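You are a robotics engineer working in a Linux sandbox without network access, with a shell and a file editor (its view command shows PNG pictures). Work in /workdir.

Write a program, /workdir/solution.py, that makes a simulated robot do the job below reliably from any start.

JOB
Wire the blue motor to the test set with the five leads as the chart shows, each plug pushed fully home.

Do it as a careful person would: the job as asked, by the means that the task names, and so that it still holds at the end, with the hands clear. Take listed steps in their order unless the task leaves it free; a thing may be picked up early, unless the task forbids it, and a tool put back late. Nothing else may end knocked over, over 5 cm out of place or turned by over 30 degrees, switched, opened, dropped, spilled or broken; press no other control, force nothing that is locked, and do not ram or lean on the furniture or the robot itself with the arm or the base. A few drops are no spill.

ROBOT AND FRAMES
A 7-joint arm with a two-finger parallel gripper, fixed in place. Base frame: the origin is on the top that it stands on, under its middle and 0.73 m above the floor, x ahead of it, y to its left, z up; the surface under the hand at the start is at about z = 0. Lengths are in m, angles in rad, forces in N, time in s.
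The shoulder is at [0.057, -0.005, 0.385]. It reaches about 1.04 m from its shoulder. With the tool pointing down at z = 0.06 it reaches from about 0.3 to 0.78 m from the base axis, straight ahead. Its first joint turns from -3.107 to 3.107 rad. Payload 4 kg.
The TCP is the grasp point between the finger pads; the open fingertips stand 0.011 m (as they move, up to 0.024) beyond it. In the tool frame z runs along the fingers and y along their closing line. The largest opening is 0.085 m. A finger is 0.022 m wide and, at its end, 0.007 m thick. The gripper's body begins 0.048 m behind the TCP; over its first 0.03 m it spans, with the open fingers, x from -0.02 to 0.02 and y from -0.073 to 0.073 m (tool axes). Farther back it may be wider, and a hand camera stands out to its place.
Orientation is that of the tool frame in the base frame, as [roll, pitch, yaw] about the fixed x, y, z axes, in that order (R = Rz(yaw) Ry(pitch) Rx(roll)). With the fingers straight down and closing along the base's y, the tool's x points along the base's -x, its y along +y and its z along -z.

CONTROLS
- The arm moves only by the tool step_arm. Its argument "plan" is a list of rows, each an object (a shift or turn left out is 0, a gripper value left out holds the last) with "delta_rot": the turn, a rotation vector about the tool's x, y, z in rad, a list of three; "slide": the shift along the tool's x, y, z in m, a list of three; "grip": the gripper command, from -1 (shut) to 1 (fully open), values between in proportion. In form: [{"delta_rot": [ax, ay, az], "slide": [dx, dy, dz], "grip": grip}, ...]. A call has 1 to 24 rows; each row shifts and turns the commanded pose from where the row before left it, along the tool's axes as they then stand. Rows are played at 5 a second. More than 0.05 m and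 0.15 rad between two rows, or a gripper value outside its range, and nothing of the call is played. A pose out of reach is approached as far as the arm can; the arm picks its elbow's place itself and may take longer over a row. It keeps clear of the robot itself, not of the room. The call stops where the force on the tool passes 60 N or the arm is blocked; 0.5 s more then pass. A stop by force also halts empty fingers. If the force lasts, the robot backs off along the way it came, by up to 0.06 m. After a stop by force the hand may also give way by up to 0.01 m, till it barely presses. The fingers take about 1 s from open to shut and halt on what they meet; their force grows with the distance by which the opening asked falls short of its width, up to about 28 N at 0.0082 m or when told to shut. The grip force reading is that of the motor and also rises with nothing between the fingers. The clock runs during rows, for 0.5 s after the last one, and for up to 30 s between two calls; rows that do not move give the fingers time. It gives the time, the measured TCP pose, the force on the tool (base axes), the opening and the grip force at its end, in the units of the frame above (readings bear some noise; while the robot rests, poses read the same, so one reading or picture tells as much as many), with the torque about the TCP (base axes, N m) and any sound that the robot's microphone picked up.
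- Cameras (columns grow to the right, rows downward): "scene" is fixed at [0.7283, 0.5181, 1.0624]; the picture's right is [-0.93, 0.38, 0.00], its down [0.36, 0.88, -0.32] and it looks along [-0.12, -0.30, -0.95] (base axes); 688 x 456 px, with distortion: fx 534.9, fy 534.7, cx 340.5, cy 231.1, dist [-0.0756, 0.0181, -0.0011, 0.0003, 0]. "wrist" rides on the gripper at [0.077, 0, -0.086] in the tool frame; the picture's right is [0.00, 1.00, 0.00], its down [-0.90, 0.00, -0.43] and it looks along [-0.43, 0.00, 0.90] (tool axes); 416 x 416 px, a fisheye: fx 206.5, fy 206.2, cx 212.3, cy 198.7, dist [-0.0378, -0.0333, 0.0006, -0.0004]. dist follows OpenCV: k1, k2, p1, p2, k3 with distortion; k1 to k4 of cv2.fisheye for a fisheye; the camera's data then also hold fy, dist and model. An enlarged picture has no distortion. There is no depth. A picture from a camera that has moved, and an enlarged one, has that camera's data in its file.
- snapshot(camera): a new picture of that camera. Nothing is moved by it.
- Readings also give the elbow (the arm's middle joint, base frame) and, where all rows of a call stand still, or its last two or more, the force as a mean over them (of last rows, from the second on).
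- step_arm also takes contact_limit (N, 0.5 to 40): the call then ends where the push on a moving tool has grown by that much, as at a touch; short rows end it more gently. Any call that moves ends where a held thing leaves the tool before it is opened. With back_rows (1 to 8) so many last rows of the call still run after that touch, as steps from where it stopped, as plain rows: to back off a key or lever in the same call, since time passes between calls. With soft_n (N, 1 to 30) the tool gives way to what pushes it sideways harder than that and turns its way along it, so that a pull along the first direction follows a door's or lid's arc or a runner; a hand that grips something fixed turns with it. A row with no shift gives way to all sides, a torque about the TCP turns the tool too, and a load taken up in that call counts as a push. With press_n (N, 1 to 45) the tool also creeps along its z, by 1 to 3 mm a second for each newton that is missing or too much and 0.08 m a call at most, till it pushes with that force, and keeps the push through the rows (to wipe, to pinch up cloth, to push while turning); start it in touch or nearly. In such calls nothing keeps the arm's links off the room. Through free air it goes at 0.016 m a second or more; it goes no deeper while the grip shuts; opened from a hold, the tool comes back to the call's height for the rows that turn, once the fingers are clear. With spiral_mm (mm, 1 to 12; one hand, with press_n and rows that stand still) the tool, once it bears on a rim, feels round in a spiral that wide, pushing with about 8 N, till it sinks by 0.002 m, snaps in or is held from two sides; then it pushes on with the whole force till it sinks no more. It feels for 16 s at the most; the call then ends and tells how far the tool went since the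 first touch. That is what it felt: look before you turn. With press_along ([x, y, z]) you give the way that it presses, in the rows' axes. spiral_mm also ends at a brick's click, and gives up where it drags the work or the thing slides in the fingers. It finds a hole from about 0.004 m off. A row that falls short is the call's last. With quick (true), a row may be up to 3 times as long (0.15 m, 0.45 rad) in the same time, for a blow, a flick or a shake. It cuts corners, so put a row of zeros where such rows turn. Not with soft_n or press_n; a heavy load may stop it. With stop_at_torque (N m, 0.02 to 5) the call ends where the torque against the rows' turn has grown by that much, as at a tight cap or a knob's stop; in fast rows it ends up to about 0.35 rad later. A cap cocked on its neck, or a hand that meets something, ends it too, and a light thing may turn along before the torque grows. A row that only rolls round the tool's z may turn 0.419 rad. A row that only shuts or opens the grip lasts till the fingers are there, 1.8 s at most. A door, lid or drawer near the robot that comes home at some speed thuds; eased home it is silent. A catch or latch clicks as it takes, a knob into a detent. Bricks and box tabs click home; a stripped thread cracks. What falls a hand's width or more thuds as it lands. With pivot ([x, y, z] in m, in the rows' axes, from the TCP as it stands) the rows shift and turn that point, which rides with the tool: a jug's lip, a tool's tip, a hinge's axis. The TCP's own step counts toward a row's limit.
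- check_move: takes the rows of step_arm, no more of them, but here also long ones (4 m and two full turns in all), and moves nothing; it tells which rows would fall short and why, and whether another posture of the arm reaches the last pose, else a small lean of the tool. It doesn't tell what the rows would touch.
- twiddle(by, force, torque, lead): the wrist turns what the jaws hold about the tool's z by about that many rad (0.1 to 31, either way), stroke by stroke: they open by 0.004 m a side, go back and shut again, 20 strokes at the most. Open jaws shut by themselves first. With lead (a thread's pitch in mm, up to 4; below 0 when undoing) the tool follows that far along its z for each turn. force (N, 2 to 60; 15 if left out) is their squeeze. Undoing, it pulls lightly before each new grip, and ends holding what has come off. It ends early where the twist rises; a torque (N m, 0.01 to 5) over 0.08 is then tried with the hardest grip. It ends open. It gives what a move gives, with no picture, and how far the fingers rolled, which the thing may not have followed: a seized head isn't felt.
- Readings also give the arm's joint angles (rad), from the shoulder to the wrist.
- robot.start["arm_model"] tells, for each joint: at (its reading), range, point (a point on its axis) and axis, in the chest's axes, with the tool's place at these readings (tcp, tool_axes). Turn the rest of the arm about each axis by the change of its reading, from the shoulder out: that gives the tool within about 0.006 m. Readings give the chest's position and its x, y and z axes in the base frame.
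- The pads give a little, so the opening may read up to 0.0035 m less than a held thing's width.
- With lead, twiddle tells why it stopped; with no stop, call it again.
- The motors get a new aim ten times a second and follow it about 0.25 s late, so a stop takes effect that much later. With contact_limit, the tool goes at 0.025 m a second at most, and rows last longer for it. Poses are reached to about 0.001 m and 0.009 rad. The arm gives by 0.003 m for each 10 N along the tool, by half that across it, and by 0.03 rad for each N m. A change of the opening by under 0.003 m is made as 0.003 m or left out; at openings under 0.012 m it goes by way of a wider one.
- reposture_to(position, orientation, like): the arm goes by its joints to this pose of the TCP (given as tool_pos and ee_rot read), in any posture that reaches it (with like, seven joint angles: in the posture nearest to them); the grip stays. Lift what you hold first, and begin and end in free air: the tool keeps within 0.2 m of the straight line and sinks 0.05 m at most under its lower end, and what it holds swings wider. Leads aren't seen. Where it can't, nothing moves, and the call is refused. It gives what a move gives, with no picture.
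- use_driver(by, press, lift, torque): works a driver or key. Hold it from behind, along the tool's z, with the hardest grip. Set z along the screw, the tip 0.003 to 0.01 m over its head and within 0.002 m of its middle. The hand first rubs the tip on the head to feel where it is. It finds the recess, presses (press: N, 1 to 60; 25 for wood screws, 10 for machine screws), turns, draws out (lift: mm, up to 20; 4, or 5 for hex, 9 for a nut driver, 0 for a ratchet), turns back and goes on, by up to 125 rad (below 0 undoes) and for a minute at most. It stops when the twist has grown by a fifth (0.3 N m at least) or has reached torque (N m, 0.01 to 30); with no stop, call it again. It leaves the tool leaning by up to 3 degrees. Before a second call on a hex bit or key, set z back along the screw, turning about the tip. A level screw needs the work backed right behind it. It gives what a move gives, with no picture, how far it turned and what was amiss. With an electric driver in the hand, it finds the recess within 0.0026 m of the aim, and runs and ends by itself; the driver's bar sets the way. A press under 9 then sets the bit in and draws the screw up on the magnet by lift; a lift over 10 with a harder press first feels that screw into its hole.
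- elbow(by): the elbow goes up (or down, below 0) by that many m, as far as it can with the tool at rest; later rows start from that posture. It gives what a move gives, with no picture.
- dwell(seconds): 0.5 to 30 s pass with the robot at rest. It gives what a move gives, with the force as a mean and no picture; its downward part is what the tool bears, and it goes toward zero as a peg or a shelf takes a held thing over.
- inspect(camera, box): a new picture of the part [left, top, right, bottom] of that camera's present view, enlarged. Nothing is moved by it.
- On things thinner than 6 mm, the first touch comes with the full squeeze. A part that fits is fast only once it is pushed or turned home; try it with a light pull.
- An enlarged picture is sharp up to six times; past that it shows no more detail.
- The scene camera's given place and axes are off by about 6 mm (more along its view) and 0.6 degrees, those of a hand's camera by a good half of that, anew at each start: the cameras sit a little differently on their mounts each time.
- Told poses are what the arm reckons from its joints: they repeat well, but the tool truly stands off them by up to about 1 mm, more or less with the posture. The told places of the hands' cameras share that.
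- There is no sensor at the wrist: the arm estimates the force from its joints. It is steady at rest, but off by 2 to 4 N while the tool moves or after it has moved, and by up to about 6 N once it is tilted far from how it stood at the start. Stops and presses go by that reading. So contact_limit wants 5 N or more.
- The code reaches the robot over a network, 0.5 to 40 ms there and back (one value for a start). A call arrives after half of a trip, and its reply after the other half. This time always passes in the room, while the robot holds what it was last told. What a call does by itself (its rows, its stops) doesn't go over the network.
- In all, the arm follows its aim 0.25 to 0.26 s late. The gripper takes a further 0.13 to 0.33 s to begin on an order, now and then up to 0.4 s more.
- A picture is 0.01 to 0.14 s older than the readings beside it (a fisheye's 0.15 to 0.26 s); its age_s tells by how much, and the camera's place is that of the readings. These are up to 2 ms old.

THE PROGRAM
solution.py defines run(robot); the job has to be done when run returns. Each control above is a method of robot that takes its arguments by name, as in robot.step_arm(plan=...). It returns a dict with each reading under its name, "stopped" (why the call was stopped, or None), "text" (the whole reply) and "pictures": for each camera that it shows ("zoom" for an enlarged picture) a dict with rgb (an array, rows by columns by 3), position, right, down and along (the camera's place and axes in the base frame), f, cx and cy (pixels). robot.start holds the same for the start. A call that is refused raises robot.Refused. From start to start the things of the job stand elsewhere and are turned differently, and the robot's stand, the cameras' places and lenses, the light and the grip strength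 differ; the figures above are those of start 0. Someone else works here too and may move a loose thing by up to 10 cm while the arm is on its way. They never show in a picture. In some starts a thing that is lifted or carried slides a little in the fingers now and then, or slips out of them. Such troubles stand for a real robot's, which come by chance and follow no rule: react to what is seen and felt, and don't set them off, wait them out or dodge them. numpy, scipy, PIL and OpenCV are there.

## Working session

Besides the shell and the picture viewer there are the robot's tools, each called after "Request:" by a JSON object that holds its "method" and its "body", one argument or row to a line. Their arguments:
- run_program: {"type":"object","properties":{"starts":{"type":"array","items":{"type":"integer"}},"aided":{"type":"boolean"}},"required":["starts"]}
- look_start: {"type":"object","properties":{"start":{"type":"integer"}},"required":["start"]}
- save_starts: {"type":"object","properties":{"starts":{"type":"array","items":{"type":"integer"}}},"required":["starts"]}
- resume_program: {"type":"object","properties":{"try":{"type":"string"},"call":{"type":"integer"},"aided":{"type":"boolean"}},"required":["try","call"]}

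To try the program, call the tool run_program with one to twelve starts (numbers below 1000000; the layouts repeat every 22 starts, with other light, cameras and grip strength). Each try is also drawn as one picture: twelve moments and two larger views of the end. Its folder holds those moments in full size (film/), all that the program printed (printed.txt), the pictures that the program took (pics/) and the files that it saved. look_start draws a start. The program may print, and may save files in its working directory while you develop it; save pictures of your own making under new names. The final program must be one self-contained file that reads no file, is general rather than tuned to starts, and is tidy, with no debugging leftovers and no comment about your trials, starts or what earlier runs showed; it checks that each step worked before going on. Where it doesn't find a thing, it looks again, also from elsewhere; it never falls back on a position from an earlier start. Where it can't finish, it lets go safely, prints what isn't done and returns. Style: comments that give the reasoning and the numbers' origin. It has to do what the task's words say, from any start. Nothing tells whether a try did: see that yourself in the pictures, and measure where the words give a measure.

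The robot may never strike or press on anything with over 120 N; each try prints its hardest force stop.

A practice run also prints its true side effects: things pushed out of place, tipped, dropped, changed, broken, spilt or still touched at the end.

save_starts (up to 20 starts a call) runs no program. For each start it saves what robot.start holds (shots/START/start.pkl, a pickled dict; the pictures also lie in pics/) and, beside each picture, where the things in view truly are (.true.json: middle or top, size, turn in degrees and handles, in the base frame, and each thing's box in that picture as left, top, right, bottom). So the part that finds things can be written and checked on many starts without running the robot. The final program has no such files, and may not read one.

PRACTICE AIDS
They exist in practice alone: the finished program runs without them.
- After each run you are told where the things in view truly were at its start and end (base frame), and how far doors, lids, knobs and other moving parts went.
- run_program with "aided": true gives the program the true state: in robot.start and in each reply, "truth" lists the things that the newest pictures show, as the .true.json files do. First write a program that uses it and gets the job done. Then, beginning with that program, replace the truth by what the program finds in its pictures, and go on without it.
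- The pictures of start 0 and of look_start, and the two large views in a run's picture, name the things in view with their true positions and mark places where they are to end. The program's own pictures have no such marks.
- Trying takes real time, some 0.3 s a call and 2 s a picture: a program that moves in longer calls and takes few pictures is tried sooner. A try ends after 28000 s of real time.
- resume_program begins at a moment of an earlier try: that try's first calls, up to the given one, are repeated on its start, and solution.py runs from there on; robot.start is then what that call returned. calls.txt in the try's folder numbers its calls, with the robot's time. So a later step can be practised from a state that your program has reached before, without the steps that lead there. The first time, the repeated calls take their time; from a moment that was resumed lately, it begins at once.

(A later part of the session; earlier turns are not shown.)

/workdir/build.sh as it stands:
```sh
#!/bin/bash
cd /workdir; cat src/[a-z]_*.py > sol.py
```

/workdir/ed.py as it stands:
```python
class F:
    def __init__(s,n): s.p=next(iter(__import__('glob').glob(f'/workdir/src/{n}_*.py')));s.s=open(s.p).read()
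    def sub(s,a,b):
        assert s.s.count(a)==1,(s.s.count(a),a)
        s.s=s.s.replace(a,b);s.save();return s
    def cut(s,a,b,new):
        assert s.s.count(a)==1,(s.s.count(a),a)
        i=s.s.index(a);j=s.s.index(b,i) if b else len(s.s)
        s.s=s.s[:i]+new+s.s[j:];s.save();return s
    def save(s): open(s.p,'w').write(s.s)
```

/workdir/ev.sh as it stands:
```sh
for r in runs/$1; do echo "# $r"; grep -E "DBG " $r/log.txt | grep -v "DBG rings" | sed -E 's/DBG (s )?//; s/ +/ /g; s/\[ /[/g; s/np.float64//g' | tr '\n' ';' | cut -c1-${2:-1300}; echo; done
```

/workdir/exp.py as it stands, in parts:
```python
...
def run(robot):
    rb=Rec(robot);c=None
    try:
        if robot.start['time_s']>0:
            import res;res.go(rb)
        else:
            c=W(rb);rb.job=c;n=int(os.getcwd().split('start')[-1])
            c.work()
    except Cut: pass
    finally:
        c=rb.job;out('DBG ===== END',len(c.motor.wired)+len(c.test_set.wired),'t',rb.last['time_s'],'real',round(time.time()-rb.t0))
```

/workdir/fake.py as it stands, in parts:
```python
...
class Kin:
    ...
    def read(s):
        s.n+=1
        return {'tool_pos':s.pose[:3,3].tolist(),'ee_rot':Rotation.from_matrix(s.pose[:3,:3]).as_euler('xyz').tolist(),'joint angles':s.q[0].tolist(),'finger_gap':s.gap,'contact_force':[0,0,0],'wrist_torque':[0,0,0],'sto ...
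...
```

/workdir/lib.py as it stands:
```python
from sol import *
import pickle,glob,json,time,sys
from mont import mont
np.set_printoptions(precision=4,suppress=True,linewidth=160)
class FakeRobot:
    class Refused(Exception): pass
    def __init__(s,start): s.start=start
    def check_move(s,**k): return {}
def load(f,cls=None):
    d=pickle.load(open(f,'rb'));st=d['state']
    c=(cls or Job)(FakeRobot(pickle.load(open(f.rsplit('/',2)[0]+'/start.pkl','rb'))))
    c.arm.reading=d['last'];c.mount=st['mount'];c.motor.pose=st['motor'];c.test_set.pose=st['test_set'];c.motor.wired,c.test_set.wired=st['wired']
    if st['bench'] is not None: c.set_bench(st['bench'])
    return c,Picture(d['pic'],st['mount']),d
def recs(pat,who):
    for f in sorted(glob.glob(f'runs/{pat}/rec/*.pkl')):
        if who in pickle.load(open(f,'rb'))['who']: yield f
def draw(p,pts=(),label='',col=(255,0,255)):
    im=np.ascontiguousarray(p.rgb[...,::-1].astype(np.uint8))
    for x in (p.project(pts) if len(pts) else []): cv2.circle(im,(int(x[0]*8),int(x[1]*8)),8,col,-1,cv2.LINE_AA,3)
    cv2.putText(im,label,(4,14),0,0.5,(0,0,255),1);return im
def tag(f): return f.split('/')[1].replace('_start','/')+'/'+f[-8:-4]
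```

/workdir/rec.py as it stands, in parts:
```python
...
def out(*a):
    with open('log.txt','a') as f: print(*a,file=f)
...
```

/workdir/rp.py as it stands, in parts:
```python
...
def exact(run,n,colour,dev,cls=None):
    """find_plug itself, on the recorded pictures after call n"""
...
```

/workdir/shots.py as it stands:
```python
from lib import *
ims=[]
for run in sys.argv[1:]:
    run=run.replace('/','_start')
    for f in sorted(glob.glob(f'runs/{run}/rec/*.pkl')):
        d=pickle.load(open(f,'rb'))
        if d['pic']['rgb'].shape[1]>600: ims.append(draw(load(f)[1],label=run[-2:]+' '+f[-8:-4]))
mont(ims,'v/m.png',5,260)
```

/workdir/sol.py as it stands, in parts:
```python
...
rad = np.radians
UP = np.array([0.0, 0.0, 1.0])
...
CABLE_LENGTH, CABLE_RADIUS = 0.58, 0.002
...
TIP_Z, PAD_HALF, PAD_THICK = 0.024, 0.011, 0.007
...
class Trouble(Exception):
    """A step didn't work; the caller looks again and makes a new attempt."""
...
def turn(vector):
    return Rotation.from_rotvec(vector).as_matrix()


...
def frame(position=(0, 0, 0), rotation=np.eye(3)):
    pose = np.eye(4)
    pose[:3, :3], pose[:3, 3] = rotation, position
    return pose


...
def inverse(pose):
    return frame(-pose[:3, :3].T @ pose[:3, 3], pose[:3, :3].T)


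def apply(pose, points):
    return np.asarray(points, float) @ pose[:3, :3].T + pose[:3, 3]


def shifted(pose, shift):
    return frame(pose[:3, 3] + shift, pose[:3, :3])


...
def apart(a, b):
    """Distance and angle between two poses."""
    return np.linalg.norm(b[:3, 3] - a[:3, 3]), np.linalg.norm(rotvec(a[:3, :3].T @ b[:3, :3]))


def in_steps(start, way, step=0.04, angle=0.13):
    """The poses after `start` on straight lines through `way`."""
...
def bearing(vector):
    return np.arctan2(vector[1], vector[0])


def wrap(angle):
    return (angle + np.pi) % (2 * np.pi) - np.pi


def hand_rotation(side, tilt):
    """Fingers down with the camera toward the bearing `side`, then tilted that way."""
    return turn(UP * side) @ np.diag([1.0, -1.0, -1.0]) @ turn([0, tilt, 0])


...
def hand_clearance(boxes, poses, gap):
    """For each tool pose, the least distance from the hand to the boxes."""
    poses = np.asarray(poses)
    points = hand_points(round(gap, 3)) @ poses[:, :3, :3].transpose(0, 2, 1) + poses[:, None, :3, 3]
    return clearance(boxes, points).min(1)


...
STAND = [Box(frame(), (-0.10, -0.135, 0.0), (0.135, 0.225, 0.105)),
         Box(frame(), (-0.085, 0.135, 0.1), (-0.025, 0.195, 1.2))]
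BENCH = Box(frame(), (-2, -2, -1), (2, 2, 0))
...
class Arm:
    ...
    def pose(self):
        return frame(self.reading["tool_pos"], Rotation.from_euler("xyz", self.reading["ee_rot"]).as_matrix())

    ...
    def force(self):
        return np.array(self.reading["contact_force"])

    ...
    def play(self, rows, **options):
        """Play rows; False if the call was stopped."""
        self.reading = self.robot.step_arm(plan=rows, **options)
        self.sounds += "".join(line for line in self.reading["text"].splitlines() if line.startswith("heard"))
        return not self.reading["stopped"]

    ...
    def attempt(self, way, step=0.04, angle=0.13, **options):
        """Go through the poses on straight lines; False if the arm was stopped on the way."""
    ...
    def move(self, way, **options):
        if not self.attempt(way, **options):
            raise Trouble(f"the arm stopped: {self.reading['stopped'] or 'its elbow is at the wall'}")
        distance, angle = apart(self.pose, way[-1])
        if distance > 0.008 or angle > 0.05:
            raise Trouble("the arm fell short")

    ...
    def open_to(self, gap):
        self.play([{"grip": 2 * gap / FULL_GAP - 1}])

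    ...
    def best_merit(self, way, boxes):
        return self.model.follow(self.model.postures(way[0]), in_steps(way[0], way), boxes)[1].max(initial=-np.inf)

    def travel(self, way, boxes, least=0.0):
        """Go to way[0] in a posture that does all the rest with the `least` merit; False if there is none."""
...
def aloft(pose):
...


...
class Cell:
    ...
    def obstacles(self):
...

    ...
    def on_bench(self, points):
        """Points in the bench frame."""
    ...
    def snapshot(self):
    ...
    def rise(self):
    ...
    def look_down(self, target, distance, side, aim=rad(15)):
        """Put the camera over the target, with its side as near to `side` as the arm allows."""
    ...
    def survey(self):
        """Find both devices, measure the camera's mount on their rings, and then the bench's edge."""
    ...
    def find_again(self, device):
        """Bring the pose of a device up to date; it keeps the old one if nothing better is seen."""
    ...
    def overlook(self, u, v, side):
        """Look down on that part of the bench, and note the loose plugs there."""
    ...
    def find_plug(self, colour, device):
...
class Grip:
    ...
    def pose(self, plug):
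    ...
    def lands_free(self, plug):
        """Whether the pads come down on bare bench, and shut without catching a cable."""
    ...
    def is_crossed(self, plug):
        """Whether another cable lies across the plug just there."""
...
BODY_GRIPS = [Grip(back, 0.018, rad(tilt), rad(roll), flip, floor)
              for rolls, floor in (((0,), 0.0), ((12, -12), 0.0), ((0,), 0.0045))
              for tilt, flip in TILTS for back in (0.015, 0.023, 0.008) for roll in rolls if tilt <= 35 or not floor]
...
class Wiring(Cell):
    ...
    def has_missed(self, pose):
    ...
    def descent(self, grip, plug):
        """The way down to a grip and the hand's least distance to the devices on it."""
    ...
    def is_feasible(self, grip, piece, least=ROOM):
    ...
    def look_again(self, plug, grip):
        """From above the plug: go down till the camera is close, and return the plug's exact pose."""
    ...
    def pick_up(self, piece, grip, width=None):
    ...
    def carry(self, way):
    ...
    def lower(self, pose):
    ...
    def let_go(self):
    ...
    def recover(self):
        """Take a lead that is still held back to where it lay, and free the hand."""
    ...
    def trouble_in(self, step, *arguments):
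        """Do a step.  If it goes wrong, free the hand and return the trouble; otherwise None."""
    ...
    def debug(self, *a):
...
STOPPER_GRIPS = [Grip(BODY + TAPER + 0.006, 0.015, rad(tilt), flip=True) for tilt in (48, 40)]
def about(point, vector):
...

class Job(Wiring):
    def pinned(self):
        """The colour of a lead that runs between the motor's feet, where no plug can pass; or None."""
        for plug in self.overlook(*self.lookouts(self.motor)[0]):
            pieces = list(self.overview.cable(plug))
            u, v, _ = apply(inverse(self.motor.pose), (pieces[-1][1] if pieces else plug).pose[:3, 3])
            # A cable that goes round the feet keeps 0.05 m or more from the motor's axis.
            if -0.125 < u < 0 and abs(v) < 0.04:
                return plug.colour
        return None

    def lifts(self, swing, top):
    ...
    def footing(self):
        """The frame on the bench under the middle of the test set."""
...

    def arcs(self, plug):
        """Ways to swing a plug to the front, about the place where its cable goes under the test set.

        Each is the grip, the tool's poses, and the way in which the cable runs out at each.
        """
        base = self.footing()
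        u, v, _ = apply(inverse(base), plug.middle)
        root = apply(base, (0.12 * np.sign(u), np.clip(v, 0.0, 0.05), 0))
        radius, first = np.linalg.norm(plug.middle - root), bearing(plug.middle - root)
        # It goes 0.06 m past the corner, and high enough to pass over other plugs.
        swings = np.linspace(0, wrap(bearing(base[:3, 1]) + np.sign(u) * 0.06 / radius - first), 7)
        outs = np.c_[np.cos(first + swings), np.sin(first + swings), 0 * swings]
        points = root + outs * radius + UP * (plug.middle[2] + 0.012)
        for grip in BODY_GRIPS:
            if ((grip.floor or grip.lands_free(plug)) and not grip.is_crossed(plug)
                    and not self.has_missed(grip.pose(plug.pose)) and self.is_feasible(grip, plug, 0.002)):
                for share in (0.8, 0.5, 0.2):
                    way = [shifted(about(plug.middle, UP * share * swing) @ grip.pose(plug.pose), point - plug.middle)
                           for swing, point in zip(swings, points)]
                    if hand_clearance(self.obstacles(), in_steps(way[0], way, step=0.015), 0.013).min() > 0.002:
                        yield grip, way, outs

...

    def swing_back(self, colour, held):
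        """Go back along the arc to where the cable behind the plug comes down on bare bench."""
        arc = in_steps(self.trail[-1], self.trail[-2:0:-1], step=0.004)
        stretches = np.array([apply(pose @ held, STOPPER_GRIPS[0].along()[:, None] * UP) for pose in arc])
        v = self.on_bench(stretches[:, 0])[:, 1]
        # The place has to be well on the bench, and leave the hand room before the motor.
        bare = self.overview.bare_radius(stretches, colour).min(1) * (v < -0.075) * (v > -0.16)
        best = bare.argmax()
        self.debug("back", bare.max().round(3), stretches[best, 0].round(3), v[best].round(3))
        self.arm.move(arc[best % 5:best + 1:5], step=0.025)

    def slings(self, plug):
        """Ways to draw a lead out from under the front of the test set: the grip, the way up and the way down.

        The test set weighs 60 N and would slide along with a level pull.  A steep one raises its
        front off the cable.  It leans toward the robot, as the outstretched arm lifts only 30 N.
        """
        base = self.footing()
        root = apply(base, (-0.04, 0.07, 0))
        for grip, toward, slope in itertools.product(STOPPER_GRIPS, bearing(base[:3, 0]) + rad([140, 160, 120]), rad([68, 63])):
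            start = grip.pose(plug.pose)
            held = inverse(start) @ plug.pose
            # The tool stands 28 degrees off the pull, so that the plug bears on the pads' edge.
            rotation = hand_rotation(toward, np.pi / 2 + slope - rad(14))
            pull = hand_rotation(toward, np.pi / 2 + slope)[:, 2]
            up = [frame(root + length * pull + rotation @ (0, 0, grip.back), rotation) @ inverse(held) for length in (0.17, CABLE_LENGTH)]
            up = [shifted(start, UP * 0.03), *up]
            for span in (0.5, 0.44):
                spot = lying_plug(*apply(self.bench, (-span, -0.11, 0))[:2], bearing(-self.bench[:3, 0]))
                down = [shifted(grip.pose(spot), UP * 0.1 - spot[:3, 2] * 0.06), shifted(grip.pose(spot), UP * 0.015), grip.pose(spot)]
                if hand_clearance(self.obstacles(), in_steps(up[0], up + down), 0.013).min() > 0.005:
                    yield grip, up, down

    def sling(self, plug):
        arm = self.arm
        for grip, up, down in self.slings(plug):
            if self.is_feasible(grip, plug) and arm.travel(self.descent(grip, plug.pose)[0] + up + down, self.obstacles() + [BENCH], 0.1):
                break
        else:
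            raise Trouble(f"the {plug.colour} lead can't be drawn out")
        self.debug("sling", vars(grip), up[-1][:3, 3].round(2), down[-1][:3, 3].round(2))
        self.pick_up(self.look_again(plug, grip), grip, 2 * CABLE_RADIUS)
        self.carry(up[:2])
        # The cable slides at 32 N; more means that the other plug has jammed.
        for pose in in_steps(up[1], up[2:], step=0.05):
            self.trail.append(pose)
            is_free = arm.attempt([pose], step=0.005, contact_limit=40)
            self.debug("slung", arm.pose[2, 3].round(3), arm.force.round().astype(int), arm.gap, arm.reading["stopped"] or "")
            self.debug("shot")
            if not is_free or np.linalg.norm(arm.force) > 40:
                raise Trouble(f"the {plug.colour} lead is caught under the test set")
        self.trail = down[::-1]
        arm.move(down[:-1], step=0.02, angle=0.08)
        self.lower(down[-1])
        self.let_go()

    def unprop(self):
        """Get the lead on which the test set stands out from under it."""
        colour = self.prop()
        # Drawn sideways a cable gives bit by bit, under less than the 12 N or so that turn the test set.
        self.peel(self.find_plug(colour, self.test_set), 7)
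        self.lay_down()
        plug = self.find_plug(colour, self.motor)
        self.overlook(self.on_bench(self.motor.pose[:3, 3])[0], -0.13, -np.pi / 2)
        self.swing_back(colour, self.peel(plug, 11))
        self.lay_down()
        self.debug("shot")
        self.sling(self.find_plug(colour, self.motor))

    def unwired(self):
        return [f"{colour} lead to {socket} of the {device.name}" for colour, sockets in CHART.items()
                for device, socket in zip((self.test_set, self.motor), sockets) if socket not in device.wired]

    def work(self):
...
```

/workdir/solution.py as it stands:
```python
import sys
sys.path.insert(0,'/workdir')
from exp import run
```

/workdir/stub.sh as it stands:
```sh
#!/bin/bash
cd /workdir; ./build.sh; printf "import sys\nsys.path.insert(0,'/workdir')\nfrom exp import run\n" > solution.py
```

```bash
cd /workdir && cat > trap_push.py <<'E'
from sol import *
from rec import out
def go(c,n):
    c.survey();arm=c.arm;T=c.footing()
    u,step={13:(.095,.004),57:(.045,.004),79:(.095,.02)}[n]
    R=hand_rotation(bearing(T[:3,1]),0)
    at=lambda v,z=.035: frame(apply(T,(u,v+PAD_HALF,z+TIP_Z)),R)
    way=[aloft(at(.08)),at(.08),at(0.0)]
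    out('DBG travel',arm.travel(way,STAND+c.backdrop+[BENCH]))
    c.debug('shot')
    arm.open_to(0);arm.move(way[1:2])
    for v in (.052,.035,.018,0.0):
        ok=arm.attempt([at(v)],step=step)
        out('DBG push',v,ok,arm.force.round().astype(int),arm.sounds)
        c.debug('shot')
    arm.attempt([at(.02)]);c.rise();c.look_down(apply(T,(0.05,0,0)),.35,bearing(c.bench[:3,1]));c.snapshot();c.debug('shot')
    c.find_again(c.test_set);out('DBG set',apply(inverse(T),c.test_set.pose[:3,3]).round(4),np.degrees(wrap(bearing(c.test_set.pose[:3,0])-bearing(T[:3,0]))).round(1))
E
python - <<'E'
s=open('/workdir/exp.py').read()
s=s.replace("            c.work()\n","            import trap_push;trap_push.go(c,n)\n")
open('/workdir/exp.py','w').write(s)
E
./stub.sh
```

```text
(no output)
```

Request:
{"method": "run_program", "body": {
  "starts": [13,57,79],
  "aided": true
}}

```text
start 13: the program ran to its end; ended at 139 s after 121 calls; force stops 0; side effects: none; picture: runs/047_start13/film.png
truly, at the start (base frame, m): red test lead middle [0.47, 0.303, 0.003]; red plug middle [0.779, 0.307, 0.006], turned -80.0 degrees; red plug middle [0.16, 0.306, 0.006], turned 84.0 degrees; black test lead middle [0.55, 0.184, 0.002]; black plug middle [0.852, 0.115, 0.006], turned -104.0 degrees; black plug middle [0.248, 0.25, 0.011], turned -62.0 degrees; yellow test lead middle [0.593, 0.362, 0.002]; yellow plug middle [0.902, 0.351, 0.006], turned 61.0 degrees; yellow plug middle [0.283, 0.372, 0.006], turned 49.0 degrees; blue test lead middle [0.428, 0.27, 0.003]; blue plug middle [0.733, 0.26, 0.006], turned 102.0 degrees; blue plug middle [0.127, 0.27, 0.006], turned 94.0 degrees; green test lead middle [0.435, 0.295, 0.002]; green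 plug middle [0.738, 0.341, 0.006], turned 64.0 degrees; green plug middle [0.137, 0.221, 0.006], turned 69.0 degrees; blue motor middle [0.326, 0.154, 0.069], turned -179.0 degrees
truly, at the end (base frame, m): red test lead middle [0.47, 0.303, 0.003]; red plug middle [0.779, 0.307, 0.006], turned -80.0 degrees; red plug middle [0.16, 0.306, 0.006], turned 84.0 degrees; black test lead middle [0.547, 0.153, 0.002]; black plug middle [0.837, 0.059, 0.006], turned -89.0 degrees; black plug middle [0.253, 0.248, 0.011], turned -58.0 degrees; yellow test lead middle [0.593, 0.362, 0.002]; yellow plug middle [0.902, 0.351, 0.006], turned 61.0 degrees; yellow plug middle [0.283, 0.372, 0.006], turned 49.0 degrees; blue test lead middle [0.428, 0.27, 0.003]; blue plug middle [0.733, 0.26, 0.006], turned 102.0 degrees; blue plug middle [0.127, 0.27, 0.006], turned 94.0 degrees; green test lead middle [0.435, 0.295, 0.002]; green plug middle [0.738, 0.341, 0.006], turned 65.0 degrees; green plug middle [0.137, 0.221, 0.006], turned 49.0 degrees; motor test set middle [0.601, 0.101, 0.038], turned 166.0 degrees

start 57: the program ran to its end; ended at 140 s after 120 calls; force stops 0; side effects: none; picture: runs/047_start57/film.png
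truly, at the start (base frame, m): red test lead middle [0.47, 0.303, 0.003]; red plug middle [0.779, 0.307, 0.006], turned -80.0 degrees; red plug middle [0.16, 0.306, 0.006], turned 84.0 degrees; black test lead middle [0.55, 0.184, 0.002]; black plug middle [0.248, 0.25, 0.011], turned -62.0 degrees; yellow test lead middle [0.593, 0.362, 0.002]; yellow plug middle [0.902, 0.351, 0.006], turned 61.0 degrees; yellow plug middle [0.283, 0.372, 0.006], turned 49.0 degrees; blue test lead middle [0.428, 0.27, 0.003]; blue plug middle [0.733, 0.26, 0.006], turned 102.0 degrees; blue plug middle [0.127, 0.27, 0.006], turned 94.0 degrees; green test lead middle [0.435, 0.295, 0.002]; green plug middle [0.738, 0.341, 0.006], turned 64.0 degrees; green plug middle [0.137, 0.221, 0.006], turned 69.0 degrees; blue motor middle [0.326, 0.154, 0.069], turned -179.0 degrees; motor test set middle [0.613, 0.139, 0.038], turned 179.0 degrees
truly, at the end (base frame, m): red test lead middle [0.47, 0.303, 0.003]; red plug middle [0.779, 0.307, 0.006], turned -80.0 degrees; red plug middle [0.16, 0.306, 0.006], turned 84.0 degrees; black test lead middle [0.543, 0.147, 0.002]; black plug middle [0.838, 0.068, 0.006], turned -89.0 degrees; black plug middle [0.252, 0.249, 0.011], turned -60.0 degrees; yellow test lead middle [0.593, 0.362, 0.002]; yellow plug middle [0.902, 0.351, 0.006], turned 61.0 degrees; yellow plug middle [0.283, 0.372, 0.006], turned 49.0 degrees; blue test lead middle [0.428, 0.27, 0.003]; blue plug middle [0.733, 0.26, 0.006], turned 104.0 degrees; blue plug middle [0.127, 0.27, 0.006], turned 94.0 degrees; green test lead middle [0.435, 0.295, 0.002]; green plug middle [0.738, 0.341, 0.006], turned 64.0 degrees; green plug middle [0.137, 0.221, 0.006],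 turned 58.0 degrees; motor test set middle [0.599, 0.083, 0.038], turned 168.0 degrees

start 79: the program ran to its end; ended at 129 s after 120 calls; force stops 0; side effects: none; picture: runs/047_start79/film.png
truly, at the start (base frame, m): red test lead middle [0.47, 0.303, 0.003]; red plug middle [0.779, 0.307, 0.006], turned -80.0 degrees; red plug middle [0.16, 0.306, 0.006], turned 84.0 degrees; black test lead middle [0.55, 0.184, 0.002]; black plug middle [0.852, 0.115, 0.006], turned -104.0 degrees; black plug middle [0.248, 0.25, 0.011], turned -62.0 degrees; yellow test lead middle [0.593, 0.362, 0.002]; yellow plug middle [0.902, 0.351, 0.006], turned 61.0 degrees; yellow plug middle [0.283, 0.372, 0.006], turned 49.0 degrees; blue test lead middle [0.428, 0.27, 0.003]; blue plug middle [0.733, 0.26, 0.006], turned 102.0 degrees; blue plug middle [0.127, 0.27, 0.006], turned 94.0 degrees; green test lead middle [0.435, 0.295, 0.002]; green plug middle [0.738, 0.341, 0.006], turned 64.0 degrees; green plug middle [0.137, 0.221, 0.006], turned 69.0 degrees; blue motor middle [0.326, 0.154, 0.069], turned -179.0 degrees
truly, at the end (base frame, m): red test lead middle [0.47, 0.303, 0.003]; red plug middle [0.779, 0.307, 0.006], turned -80.0 degrees; red plug middle [0.16, 0.306, 0.006], turned 84.0 degrees; black test lead middle [0.551, 0.148, 0.002]; black plug middle [0.839, 0.065, 0.006], turned -82.0 degrees; black plug middle [0.258, 0.246, 0.01], turned -59.0 degrees; yellow test lead middle [0.593, 0.362, 0.002]; yellow plug middle [0.902, 0.351, 0.006], turned 61.0 degrees; yellow plug middle [0.283, 0.372, 0.006], turned 49.0 degrees; blue test lead middle [0.428, 0.27, 0.003]; blue plug middle [0.733, 0.26, 0.006], turned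 102.0 degrees; blue plug middle [0.127, 0.27, 0.006], turned 94.0 degrees; green test lead middle [0.435, 0.295, 0.002]; green plug middle [0.738, 0.341, 0.006], turned 65.0 degrees; green plug middle [0.137, 0.221, 0.006], turned 62.0 degrees; motor test set middle [0.605, 0.097, 0.038], turned 164.0 degrees
```

```bash
cd /workdir && grep -h "^DBG" runs/047_*/log.txt | grep -v rings | cut -c5-100; python shots.py 047/13 047/57 047/79
```

```text
travel True
push 0.052 True [ 7 21 -4] 
push 0.035 True [16 22 -5] 
push 0.018 True [15 12 -1] 
push 0.0 True [16 19  0] 
set [-0.0107 -0.0381  0.0725] -13.4
===== END 0 t 138.8 real 82
travel True
push 0.052 True [ 6 22 -4] 
push 0.035 True [11 25 -4] 
push 0.018 True [14 23 -4] 
push 0.0 True [17 38 -6] 
set [-0.0128 -0.0549  0.0734] -11.3
===== END 0 t 140.2 real 81
travel True
push 0.052 True [ 6 21 -5] 
push 0.035 True [15 17 -5] 
push 0.018 True [18 13 -5] 
push 0.0 True [23 26 -5] 
set [-0.007  -0.0421  0.0727] -15.2
===== END 0 t 129.3 real 76
```

View /workdir/v/m.png

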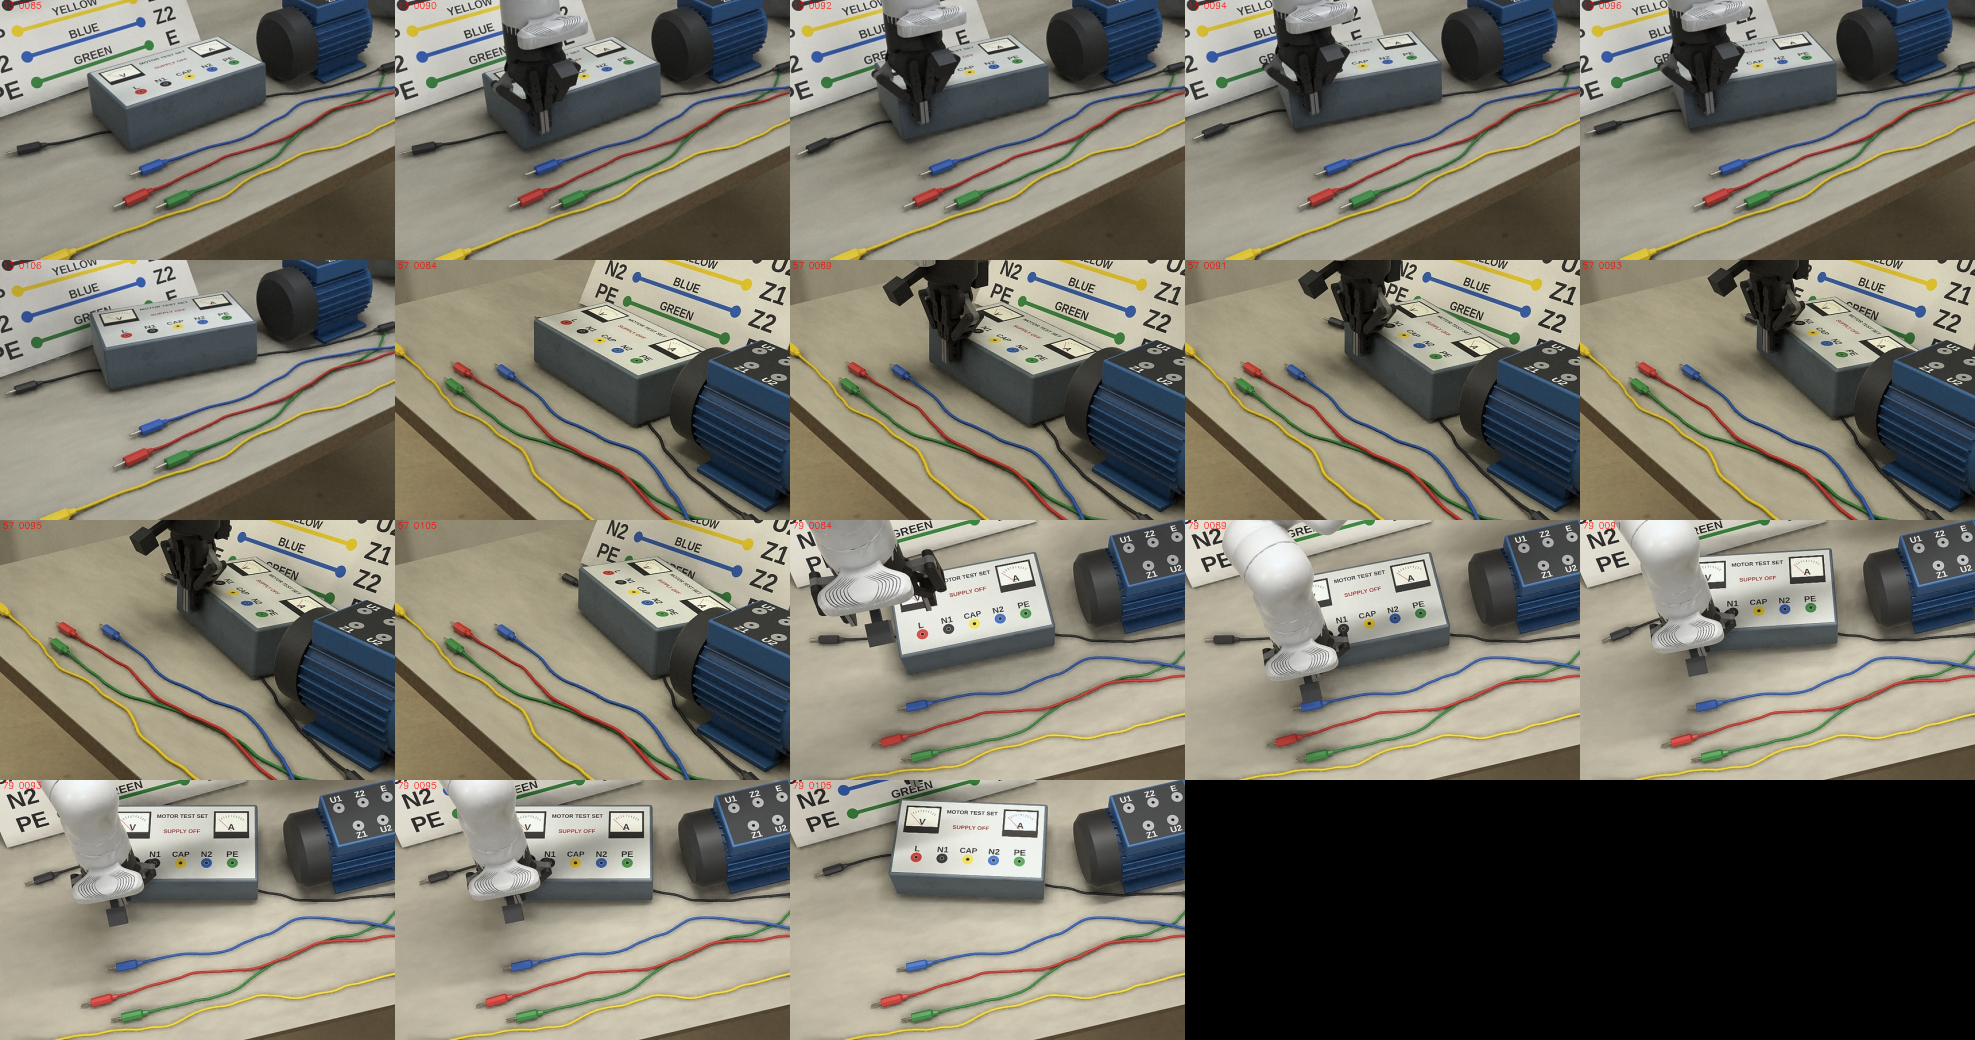

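```bash
cd /workdir && python - <<'E'
from ed import F
f=F('f')
f.cut('    def arcs(self, plug):','    def swing_back(','''    def arcs(self, plug, beyond):
        """Ways to swing a plug to the front, about the place where its cable goes under the test set.

        It ends `beyond` past the line of the side wall.  Each way is the grip, the tool's poses,
        and the direction in which the cable runs out at each.
        """
        base = self.footing()
        u, v, _ = apply(inverse(base), plug.middle)
        root = apply(base, (0.12 * np.sign(u), np.clip(v, 0.0, 0.05), 0))
        radius, first = np.linalg.norm(plug.middle - root), bearing(plug.middle - root)
        swings = np.linspace(0, wrap(bearing(base[:3, 1]) + np.sign(u) * beyond / radius - first), 7)
        outs = np.c_[np.cos(first + swings), np.sin(first + swings), 0 * swings]
        points = root + outs * radius + UP * (plug.middle[2] + 0.012)      # over other plugs
        for grip in sorted(BODY_GRIPS, key=lambda grip: grip.is_crossed(plug) + (not grip.floor and not grip.lands_free(plug))):
            if not self.has_missed(grip.pose(plug.pose)) and self.is_feasible(grip, plug, 0.0005):
                for share in (0.8, 0.5, 0.2):
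                    way = [shifted(about(plug.middle, UP * share * swing) @ grip.pose(plug.pose), point - plug.middle)
                           for swing, point in zip(swings, points)]
                    if hand_clearance(self.obstacles(), in_steps(way[0], way, step=0.015), 0.013).min() > 0.0005:
                        yield grip, way, outs

    def peel(self, plug, beyond):
        """Take a plug and work its cable toward the front of the test set.  Returns its pose in the hand."""
        arm = self.arm
        for grip, way, outs in self.arcs(plug, beyond):
            if arm.travel(self.descent(grip, plug.pose)[0] + way, self.obstacles() + [BENCH]):
                break
        else:
            raise Trouble(f"the {plug.colour} plug can't be swung to the front")
        self.debug("peel", vars(grip), np.degrees(apart(way[0], way[-1])[1]).round())
        held = self.pick_up(self.look_again(plug, grip), grip)
        self.carry(way[:1])
        # Drawn sideways a cable gives bit by bit, under less than the 12 N or so that turn the test set.
        for before, pose, out in zip(way, way[1:], outs[1:]):
            pose = shifted(pose, (arm.pose[:3, 3] - before[:3, 3]) * (1, 1, 0))
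            arm.attempt([pose], step=0.008, press_n=10, press_along=(arm.pose[:3, :3].T @ out).tolist())
            self.trail.append(shifted(arm.pose, -0.008 * out))
            self.debug("peeled", (apply(inverse(self.footing()), (arm.pose @ held)[:3, 3]) * 1000).round().astype(int), arm.force.round().astype(int), arm.gap)
        arm.play([{}] * 20, press_n=11, press_along=(arm.pose[:3, :3].T @ outs[-1]).tolist())
        self.debug("peeled", (apply(inverse(self.footing()), (arm.pose @ held)[:3, 3]) * 1000).round().astype(int), arm.force.round().astype(int), arm.gap)
        arm.attempt([shifted(arm.pose, -0.006 * outs[-1])], step=0.005)
        return held

    def lay_down(self):
        self.lower(shifted(self.arm.pose, -UP * 0.014))
        self.let_go()

    def peel_short_end(self, colour):
        # Swung farther, the cable would kink round the corner and catch there.
        self.peel(self.find_plug(colour, self.test_set), -0.055)
        self.lay_down()

    def peel_long_end(self, colour):
        plug = self.find_plug(colour, self.motor)
        self.overlook(self.on_bench(self.motor.pose[:3, 3])[0], -0.13, -np.pi / 2)
        self.swing_back(colour, self.peel(plug, 0.06))
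        self.lay_down()
        self.debug("shot")

''')
f.sub("rad([140, 160, 120]), rad([68, 63])","rad(self.AZ), rad([68, 63])")
f.sub("class Job(Wiring):\n","class Job(Wiring):\n    AZ = [110, 125, 140, 160]\n\n")
f.cut('    def sling(self, plug):','        for grip, up, down in self.slings','''    def sling(self, colour):
        arm, plug = self.arm, self.find_plug(colour, self.motor)
''')
f.sub('''                raise Trouble(f"the {plug.colour} lead is caught under the test set")
''','''                return self.recover()
''')
f.cut('        # Drawn sideways a cable gives bit by bit, under less than the 12 N or so that turn the test set.\n        self.peel(self','    def unwired','''        for step in (self.peel_short_end, self.peel_long_end, self.sling):
            if all(self.trouble_in(step, colour) for _ in range(4)):
                return

''')
f.sub("in_steps(up[1], up[2:], step=0.05)","in_steps(up[1], up[2:], step=0.035)")
s=open('exp.py').read()
s=s.replace("            import trap_push;trap_push.go(c,n)\n","            c.AZ={13:[110,125,140],57:[95,110,125],79:[125,140,160]}.get(n,c.AZ)\n            c.work()\n")
open('exp.py','w').write(s)
E
./stub.sh; cat > t5.py <<'E'
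from rp import *
import sol
for run in ('046_start13','046_start57','046_start79'):
    c,plug=exact(run,120,'black',0,sol.Job)
    B=c.obstacles()+[BENCH];print(run,plug.pose[:3,3].round(4),np.degrees(plug.yaw).round())
    for grip,way,outs in itertools.islice(c.arcs(plug,.06),4):
        print(np.round(list(vars(grip).values()),3),np.degrees(apart(way[0],way[-1])[1]).round(),round(c.arm.best_merit(c.descent(grip,plug.pose)[0]+way,B),2),way[-1][:3,3].round(2))
c,plug=exact('046_start79',175,'black',0,sol.Job);B=c.obstacles()+[BENCH]
c.AZ=[80,95,110,125,140]
for grip,up,down in itertools.islice(c.slings(plug),10):
    print(round(grip.tilt,2),c.is_feasible(grip,plug),up[-1][:3,3].round(2),round(c.arm.best_merit(c.descent(grip,plug.pose)[0]+up+down,B),2),round(c.arm.best_merit(c.descent(grip,plug.pose)[0]+up,B),2))
E
python t5.py
```

```text
046_start13 [0.2357 0.2512 0.0065] 175.0
[0.008 0.018 0.611 0.    1.    0.004] 73.0 -inf [0.55 0.44 0.04]
[0.008 0.018 0.611 0.    1.    0.004] 45.0 0.29 [0.55 0.44 0.04]
[0.008 0.018 0.611 0.    1.    0.004] 18.0 0.29 [0.54 0.44 0.04]
[0.008 0.018 0.611 0.    1.    0.   ] 73.0 -inf [0.55 0.45 0.04]
046_start57 [0.2363 0.2499 0.0065] 175.0
[0.008 0.018 0.611 0.    1.    0.004] 73.0 -inf [0.55 0.44 0.04]
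[0.008 0.018 0.611 0.    1.    0.004] 45.0 0.27 [0.55 0.44 0.04]
[0.008 0.018 0.611 0.    1.    0.004] 18.0 0.27 [0.54 0.44 0.04]
[0.008 0.018 0.611 0.    1.    0.   ] 73.0 -inf [0.55 0.44 0.04]
046_start79 [0.2364 0.2533 0.0065] 173.0
[0.008 0.018 0.611 0.    1.    0.004] 72.0 -inf [0.55 0.44 0.04]
[0.008 0.018 0.611 0.    1.    0.004] 45.0 0.35 [0.55 0.44 0.04]
[0.008 0.018 0.611 0.    1.    0.004] 18.0 0.35 [0.54 0.44 0.04]
[0.008 0.018 0.611 0.    1.    0.   ] 72.0 -inf [0.55 0.45 0.04]
0.84 True [0.61 0.41 0.56] -inf -inf
0.84 True [0.61 0.41 0.56] -inf -inf
0.84 True [0.62 0.46 0.54] -inf -inf
0.84 True [0.62 0.46 0.54] -inf -inf
0.84 True [0.56 0.42 0.56] -inf -inf
0.84 True [0.56 0.42 0.56] -inf -inf
0.84 True [0.55 0.47 0.54] -inf -inf
0.84 True [0.55 0.47 0.54] -inf -inf
0.84 True [0.5  0.41 0.56] -inf -inf
0.84 True [0.5  0.41 0.56] -inf -inf
```

```bash
cd /workdir && python - <<'E'
from ed import F
f=F('f')
f.cut("        for grip, toward, slope in itertools.product(STOPPER_GRIPS","            for span in (0.5, 0.44):",'''        for grip, toward, spin in itertools.product(STOPPER_GRIPS, self.AZ, rad([0, 30, 60])):
            start = grip.pose(plug.pose)
            held = inverse(start) @ plug.pose
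            up = [shifted(start, UP * 0.03)]
            for length, side, part in ((0.17, toward, 0.5), (0.45, toward, 1), (CABLE_LENGTH, 140, 0.5)):
                side = bearing(base[:3, 0]) + rad(side)
                pull = hand_rotation(side, rad(90 + 68))[:, 2]
                # The tool stands 28 degrees off the pull, so that the plug bears on the pads' edge.
                rotation = turn(pull * part * self.SP * spin) @ hand_rotation(side, rad(90 + 68 - 14))
                up.append(frame(root + length * pull + rotation @ (0, 0, grip.back), rotation) @ inverse(held))
''')
f.sub("    AZ = [110, 125, 140, 160]\n","    AZ = [110, 125, 140, 160]\n    SP = 1\n")
f.sub("self.carry(up[:2])","self.carry(up[:2])")
E
./stub.sh; cat > t5.py <<'E'
from rp import *
import sol
c,plug=exact('046_start79',175,'black',0,sol.Job);B=c.obstacles()+[BENCH]
for az in (60,80,100,120):
  for c.SP in (1,-1):
    c.AZ=[az]
    print(az,c.SP,[(round(c.arm.best_merit(c.descent(grip,plug.pose)[0]+up+down,B),2),round(c.arm.best_merit(c.descent(grip,plug.pose)[0]+up[:3],B),2)) for grip,up,down in itertools.islice(c.slings(plug),0,6,2)])
E
python t5.py | sed 's/np.float64//g'
```

```text
60 1 [((-inf), (-inf)), ((-inf), (-inf)), ((-inf), (-inf))]
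60 -1 [((-inf), (-inf)), ((-inf), (-inf)), ((-inf), (-inf))]
80 1 [((-inf), (-inf)), ((-inf), (-inf)), ((-inf), (-inf))]
80 -1 [((-inf), (-inf)), ((0.73), (0.96)), ((0.73), (0.94))]
100 1 [((0.24), (0.86)), ((-inf), (-inf)), ((-inf), (-inf))]
100 -1 [((0.24), (0.86)), ((0.73), (0.94)), ((0.73), (0.9))]
120 1 [((0.25), (0.84)), ((-inf), (-inf)), ((-inf), (-inf))]
120 -1 [((0.25), (0.84)), ((0.72), (0.92)), ((0.73), (0.88))]
```

```bash
cd /workdir && python - <<'E'
from ed import F
f=F('f')
f.sub("self.AZ, rad([0, 30, 60])):","self.AZ, rad([-30, -60, 0])):")
f.sub(" * self.SP","")
f.sub("    SP = 1\n","")
s=open('exp.py').read()
s=s.replace("{13:[110,125,140],57:[95,110,125],79:[125,140,160]}","{13:[80,100,120],57:[100,120],79:[120,140]}")
open('exp.py','w').write(s)
E
./stub.sh
```

```text
(no output)
```

Request:
{"method": "run_program", "body": {
  "starts": [13,57,79],
  "aided": true
}}

```text
start 13: the program ran to its end; ended at 428 s after 310 calls; force stops 0; side effects: none; picture: runs/048_start13/film.png
truly, at the start (base frame, m): red test lead middle [0.47, 0.303, 0.003]; red plug middle [0.779, 0.307, 0.006], turned -80.0 degrees; red plug middle [0.16, 0.306, 0.006], turned 84.0 degrees; black test lead middle [0.55, 0.184, 0.002]; black plug middle [0.852, 0.115, 0.006], turned -104.0 degrees; black plug middle [0.248, 0.25, 0.011], turned -62.0 degrees; yellow test lead middle [0.593, 0.362, 0.002]; yellow plug middle [0.902, 0.351, 0.006], turned 61.0 degrees; yellow plug middle [0.283, 0.372, 0.006], turned 49.0 degrees; blue test lead middle [0.428, 0.27, 0.003]; blue plug middle [0.733, 0.26, 0.006], turned 102.0 degrees; blue plug middle [0.127, 0.27, 0.006], turned 94.0 degrees; green test lead middle [0.435, 0.295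, 0.002]; green plug middle [0.738, 0.341, 0.006], turned 64.0 degrees; green plug middle [0.137, 0.221, 0.006], turned 69.0 degrees; blue motor middle [0.326, 0.154, 0.069], turned -179.0 degrees
truly, at the end (base frame, m): red test lead middle [0.47, 0.305, 0.003]; red plug middle [0.779, 0.307, 0.006], turned 89.0 degrees; red plug middle [0.16, 0.306, 0.006], turned -82.0 degrees; black test lead middle [0.585, 0.241, 0.004]; black plug middle [0.799, 0.25, 0.007], turned -34.0 degrees; black plug middle [0.343, 0.34, 0.007], turned -99.0 degrees; yellow test lead middle [0.593, 0.362, 0.002]; yellow plug middle [0.902, 0.351, 0.006], turned 57.0 degrees; yellow plug middle [0.283, 0.375, 0.006], turned 17.0 degrees; blue test lead middle [0.428, 0.27, 0.003]; blue plug middle [0.733, 0.26, 0.006], turned 92.0 degrees; blue plug middle [0.126, 0.27, 0.006], turned 96.0 degrees; green test lead middle [0.434, 0.295, 0.002]; green plug middle [0.738, 0.341, 0.006], turned 71.0 degrees; green plug middle [0.137, 0.221, 0.006], turned 90.0 degrees; blue motor middle [0.326, 0.154, 0.069], turned -179.0 degrees

start 57: the program ran to its end; ended at 397 s after 293 calls; force stops 0; side effects: none; picture: runs/048_start57/film.png
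truly, at the start (base frame, m): red test lead middle [0.47, 0.303, 0.003]; red plug middle [0.779, 0.307, 0.006], turned -80.0 degrees; red plug middle [0.16, 0.306, 0.006], turned 84.0 degrees; black test lead middle [0.55, 0.184, 0.002]; black plug middle [0.248, 0.25, 0.011], turned -62.0 degrees; yellow test lead middle [0.593, 0.362, 0.002]; yellow plug middle [0.902, 0.351, 0.006], turned 61.0 degrees; yellow plug middle [0.283, 0.372, 0.006], turned 49.0 degrees; blue test lead middle [0.428, 0.27, 0.003]; blue plug middle [0.733, 0.26, 0.006], turned 102.0 degrees; blue plug middle [0.127, 0.27, 0.006], turned 94.0 degrees; green test lead middle [0.435, 0.295, 0.002]; green plug middle [0.738, 0.341, 0.006], turned 64.0 degrees; green plug middle [0.137, 0.221, 0.006], turned 69.0 degrees; blue motor middle [0.326, 0.154, 0.069], turned -179.0 degrees; motor test set middle [0.613, 0.139, 0.038], turned 179.0 degrees
truly, at the end (base frame, m): red test lead middle [0.47, 0.303, 0.003]; red plug middle [0.779, 0.307, 0.006], turned -81.0 degrees; red plug middle [0.16, 0.306, 0.006], turned 83.0 degrees; black test lead middle [0.55, 0.198, 0.003]; black plug middle [0.796, 0.246, 0.007], turned -39.0 degrees; black plug middle [0.257, 0.257, 0.012], turned 76.0 degrees; yellow test lead middle [0.593, 0.362, 0.002]; yellow plug middle [0.902, 0.351, 0.006], turned 61.0 degrees; yellow plug middle [0.283, 0.372, 0.006], turned 49.0 degrees; blue test lead middle [0.428, 0.271, 0.003]; blue plug middle [0.733, 0.26, 0.006], turned 94.0 degrees; blue plug middle [0.126, 0.27, 0.006], turned 95.0 degrees; green test lead middle [0.434, 0.296, 0.002]; green plug middle [0.738, 0.341, 0.006], turned 65.0 degrees; green plug middle [0.136, 0.22, 0.006], turned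 97.0 degrees; blue motor middle [0.326, 0.154, 0.069], turned -179.0 degrees

start 79: the program ran to its end; ended at 428 s after 318 calls; force stops 0; side effects: none; picture: runs/048_start79/film.png
truly, at the start (base frame, m): red test lead middle [0.47, 0.303, 0.003]; red plug middle [0.779, 0.307, 0.006], turned -80.0 degrees; red plug middle [0.16, 0.306, 0.006], turned 84.0 degrees; black test lead middle [0.55, 0.184, 0.002]; black plug middle [0.852, 0.115, 0.006], turned -104.0 degrees; black plug middle [0.248, 0.25, 0.011], turned -62.0 degrees; yellow test lead middle [0.593, 0.362, 0.002]; yellow plug middle [0.902, 0.351, 0.006], turned 61.0 degrees; yellow plug middle [0.283, 0.372, 0.006], turned 49.0 degrees; blue test lead middle [0.428, 0.27, 0.003]; blue plug middle [0.733, 0.26, 0.006], turned 102.0 degrees; blue plug middle [0.127, 0.27, 0.006], turned 94.0 degrees; green test lead middle [0.435, 0.295, 0.002]; green plug middle [0.738, 0.341, 0.006], turned 64.0 degrees; green plug middle [0.137, 0.221, 0.006], turned 69.0 degrees; blue motor middle [0.326, 0.154, 0.069], turned -179.0 degrees
truly, at the end (base frame, m): red test lead middle [0.47, 0.303, 0.003]; red plug middle [0.779, 0.307, 0.006], turned -82.0 degrees; red plug middle [0.16, 0.306, 0.006], turned 84.0 degrees; black test lead middle [0.542, 0.344, 0.016]; black plug middle [0.697, 0.264, 0.008], turned 96.0 degrees; black plug middle [0.309, 0.353, 0.007], turned -114.0 degrees; yellow test lead middle [0.593, 0.362, 0.002]; yellow plug middle [0.902, 0.351, 0.006], turned 58.0 degrees; yellow plug middle [0.283, 0.372, 0.006], turned 51.0 degrees; blue test lead middle [0.428, 0.272, 0.003]; blue plug middle [0.73, 0.284, 0.007], turned -61.0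 degrees; blue plug middle [0.126, 0.27, 0.006], turned 96.0 degrees; green test lead middle [0.435, 0.295, 0.002]; green plug middle [0.738, 0.341, 0.006], turned 77.0 degrees; green plug middle [0.137, 0.221, 0.006], turned 92.0 degrees; blue motor middle [0.326, 0.154, 0.069], turned -179.0 degrees
```

```bash
cd /workdir && ./ev.sh '048_*' | tr ';' '\n' | grep -v "^$\|prop" | cut -c1-90 | awk '/peeled/{n++; if(n%7!=0 && n%7!=6) next} {print}'; python shots.py 048/13 048/57 048/79
```

```text
# runs/048_start13
peel [0.015, 0.018, 0.349, 0.0, 0.0, 0.0] 58.0
peeled [196 115 19] [-5 -5 -2] 0.0128
peeled [199 122 17] [-6 -8 -2] 0.0128
peel [0.008, 0.018, 0.611, 0.0, 1.0, 0.004] 46.0
peeled [-83 338 19] [0 -2 -1] 0.0128
peeled [-84 339 18] [0 0 -1] 0.0128
back 0.03 [0.34 0.334 0.018] -0.085
sling [0.046, 0.015, 0.838, 0.0, 1.0, 0.0] [0.41 0.34 0.56] [0.15 0.31 0.02]
slung 0.205 [0 2 -1] 0.0029 
slung 0.228 [-1 -2 -8] 0.0029 
slung 0.261 [-3 -2 -10] 0.0029 
slung 0.263 [0 0 -6] 0.0029 stopped in row 7: the arm was blocked
 the commanded pose is now the measured one
===== height [0.6124 0.1409 0.0726]
===== END 0 t 428.5 real 354
# runs/048_start57
peel [0.015, 0.018, 0.349, 0.0, 0.0, 0.0] 58.0
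peeled [193 113 19] [-2 -8 -1] 0.0127
peeled [194 115 18] [-4 -10 -1] 0.0127
peel [0.015, 0.018, 0.611, 0.209, 1.0, 0.0] 18.0
peeled [-86 329 18] [-2 -3 0] 0.0132
peeled [-78 359 20] [-1 -3 0] 0.0132
back 0.036 [0.296 0.257 0.019] -0.16
TROUBLE the black lead can't be drawn out
TROUBLE the black lead can't be drawn out
TROUBLE the black lead can't be drawn out
TROUBLE the black lead can't be drawn out
===== height [0.6121 0.1388 0.0722]
===== END 0 t 396.7 real 311
# runs/048_start79
peel [0.015, 0.018, 0.349, 0.0, 0.0, 0.0] 58.0
peeled [193 114 19] [-3 -6 -2] 0.0128
peeled [194 117 17] [-6 -10 -2] 0.0128
peel [0.015, 0.018, 0.611, 0.209, 1.0, 0.0] 18.0
peeled [-82 320 17] [-1 -6 -1] 0.0128
peeled [-75 345 17] [-1 -5 0] 0.0128
back 0.028 [0.345 0.336 0.018] -0.082
sling [0.046, 0.015, 0.838, 0.0, 1.0, 0.0] [0.41 0.34 0.56] [0.17 0.31 0.02]
slung 0.205 [1 0 -1] 0.0024 
slung 0.232 [1 -2 -1] 0.0024 
slung 0.259 [2 -3 -8] 0.0024 
slung 0.279 [4 -10 -27] 0.0024 
slung 0.323 [6 -10 -22] 0.0024 
slung 0.346 [7 -10 -24] 0.0024 
slung 0.378 [12 -6 -25] 0.0024 
slung 0.405 [7 -9 -27] 0.0024 
slung 0.434 [6 -8 -26] 0.0024 
slung 0.462 [7 -5 -23] 0.0024 
slung 0.486 [6 -4 -18] 0.0024 
slung 0.494 [15 -6 -42] 0.0024 
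===== height [0.5754 0.177 0.0719]
===== END 0 t 427.6 real 406
```

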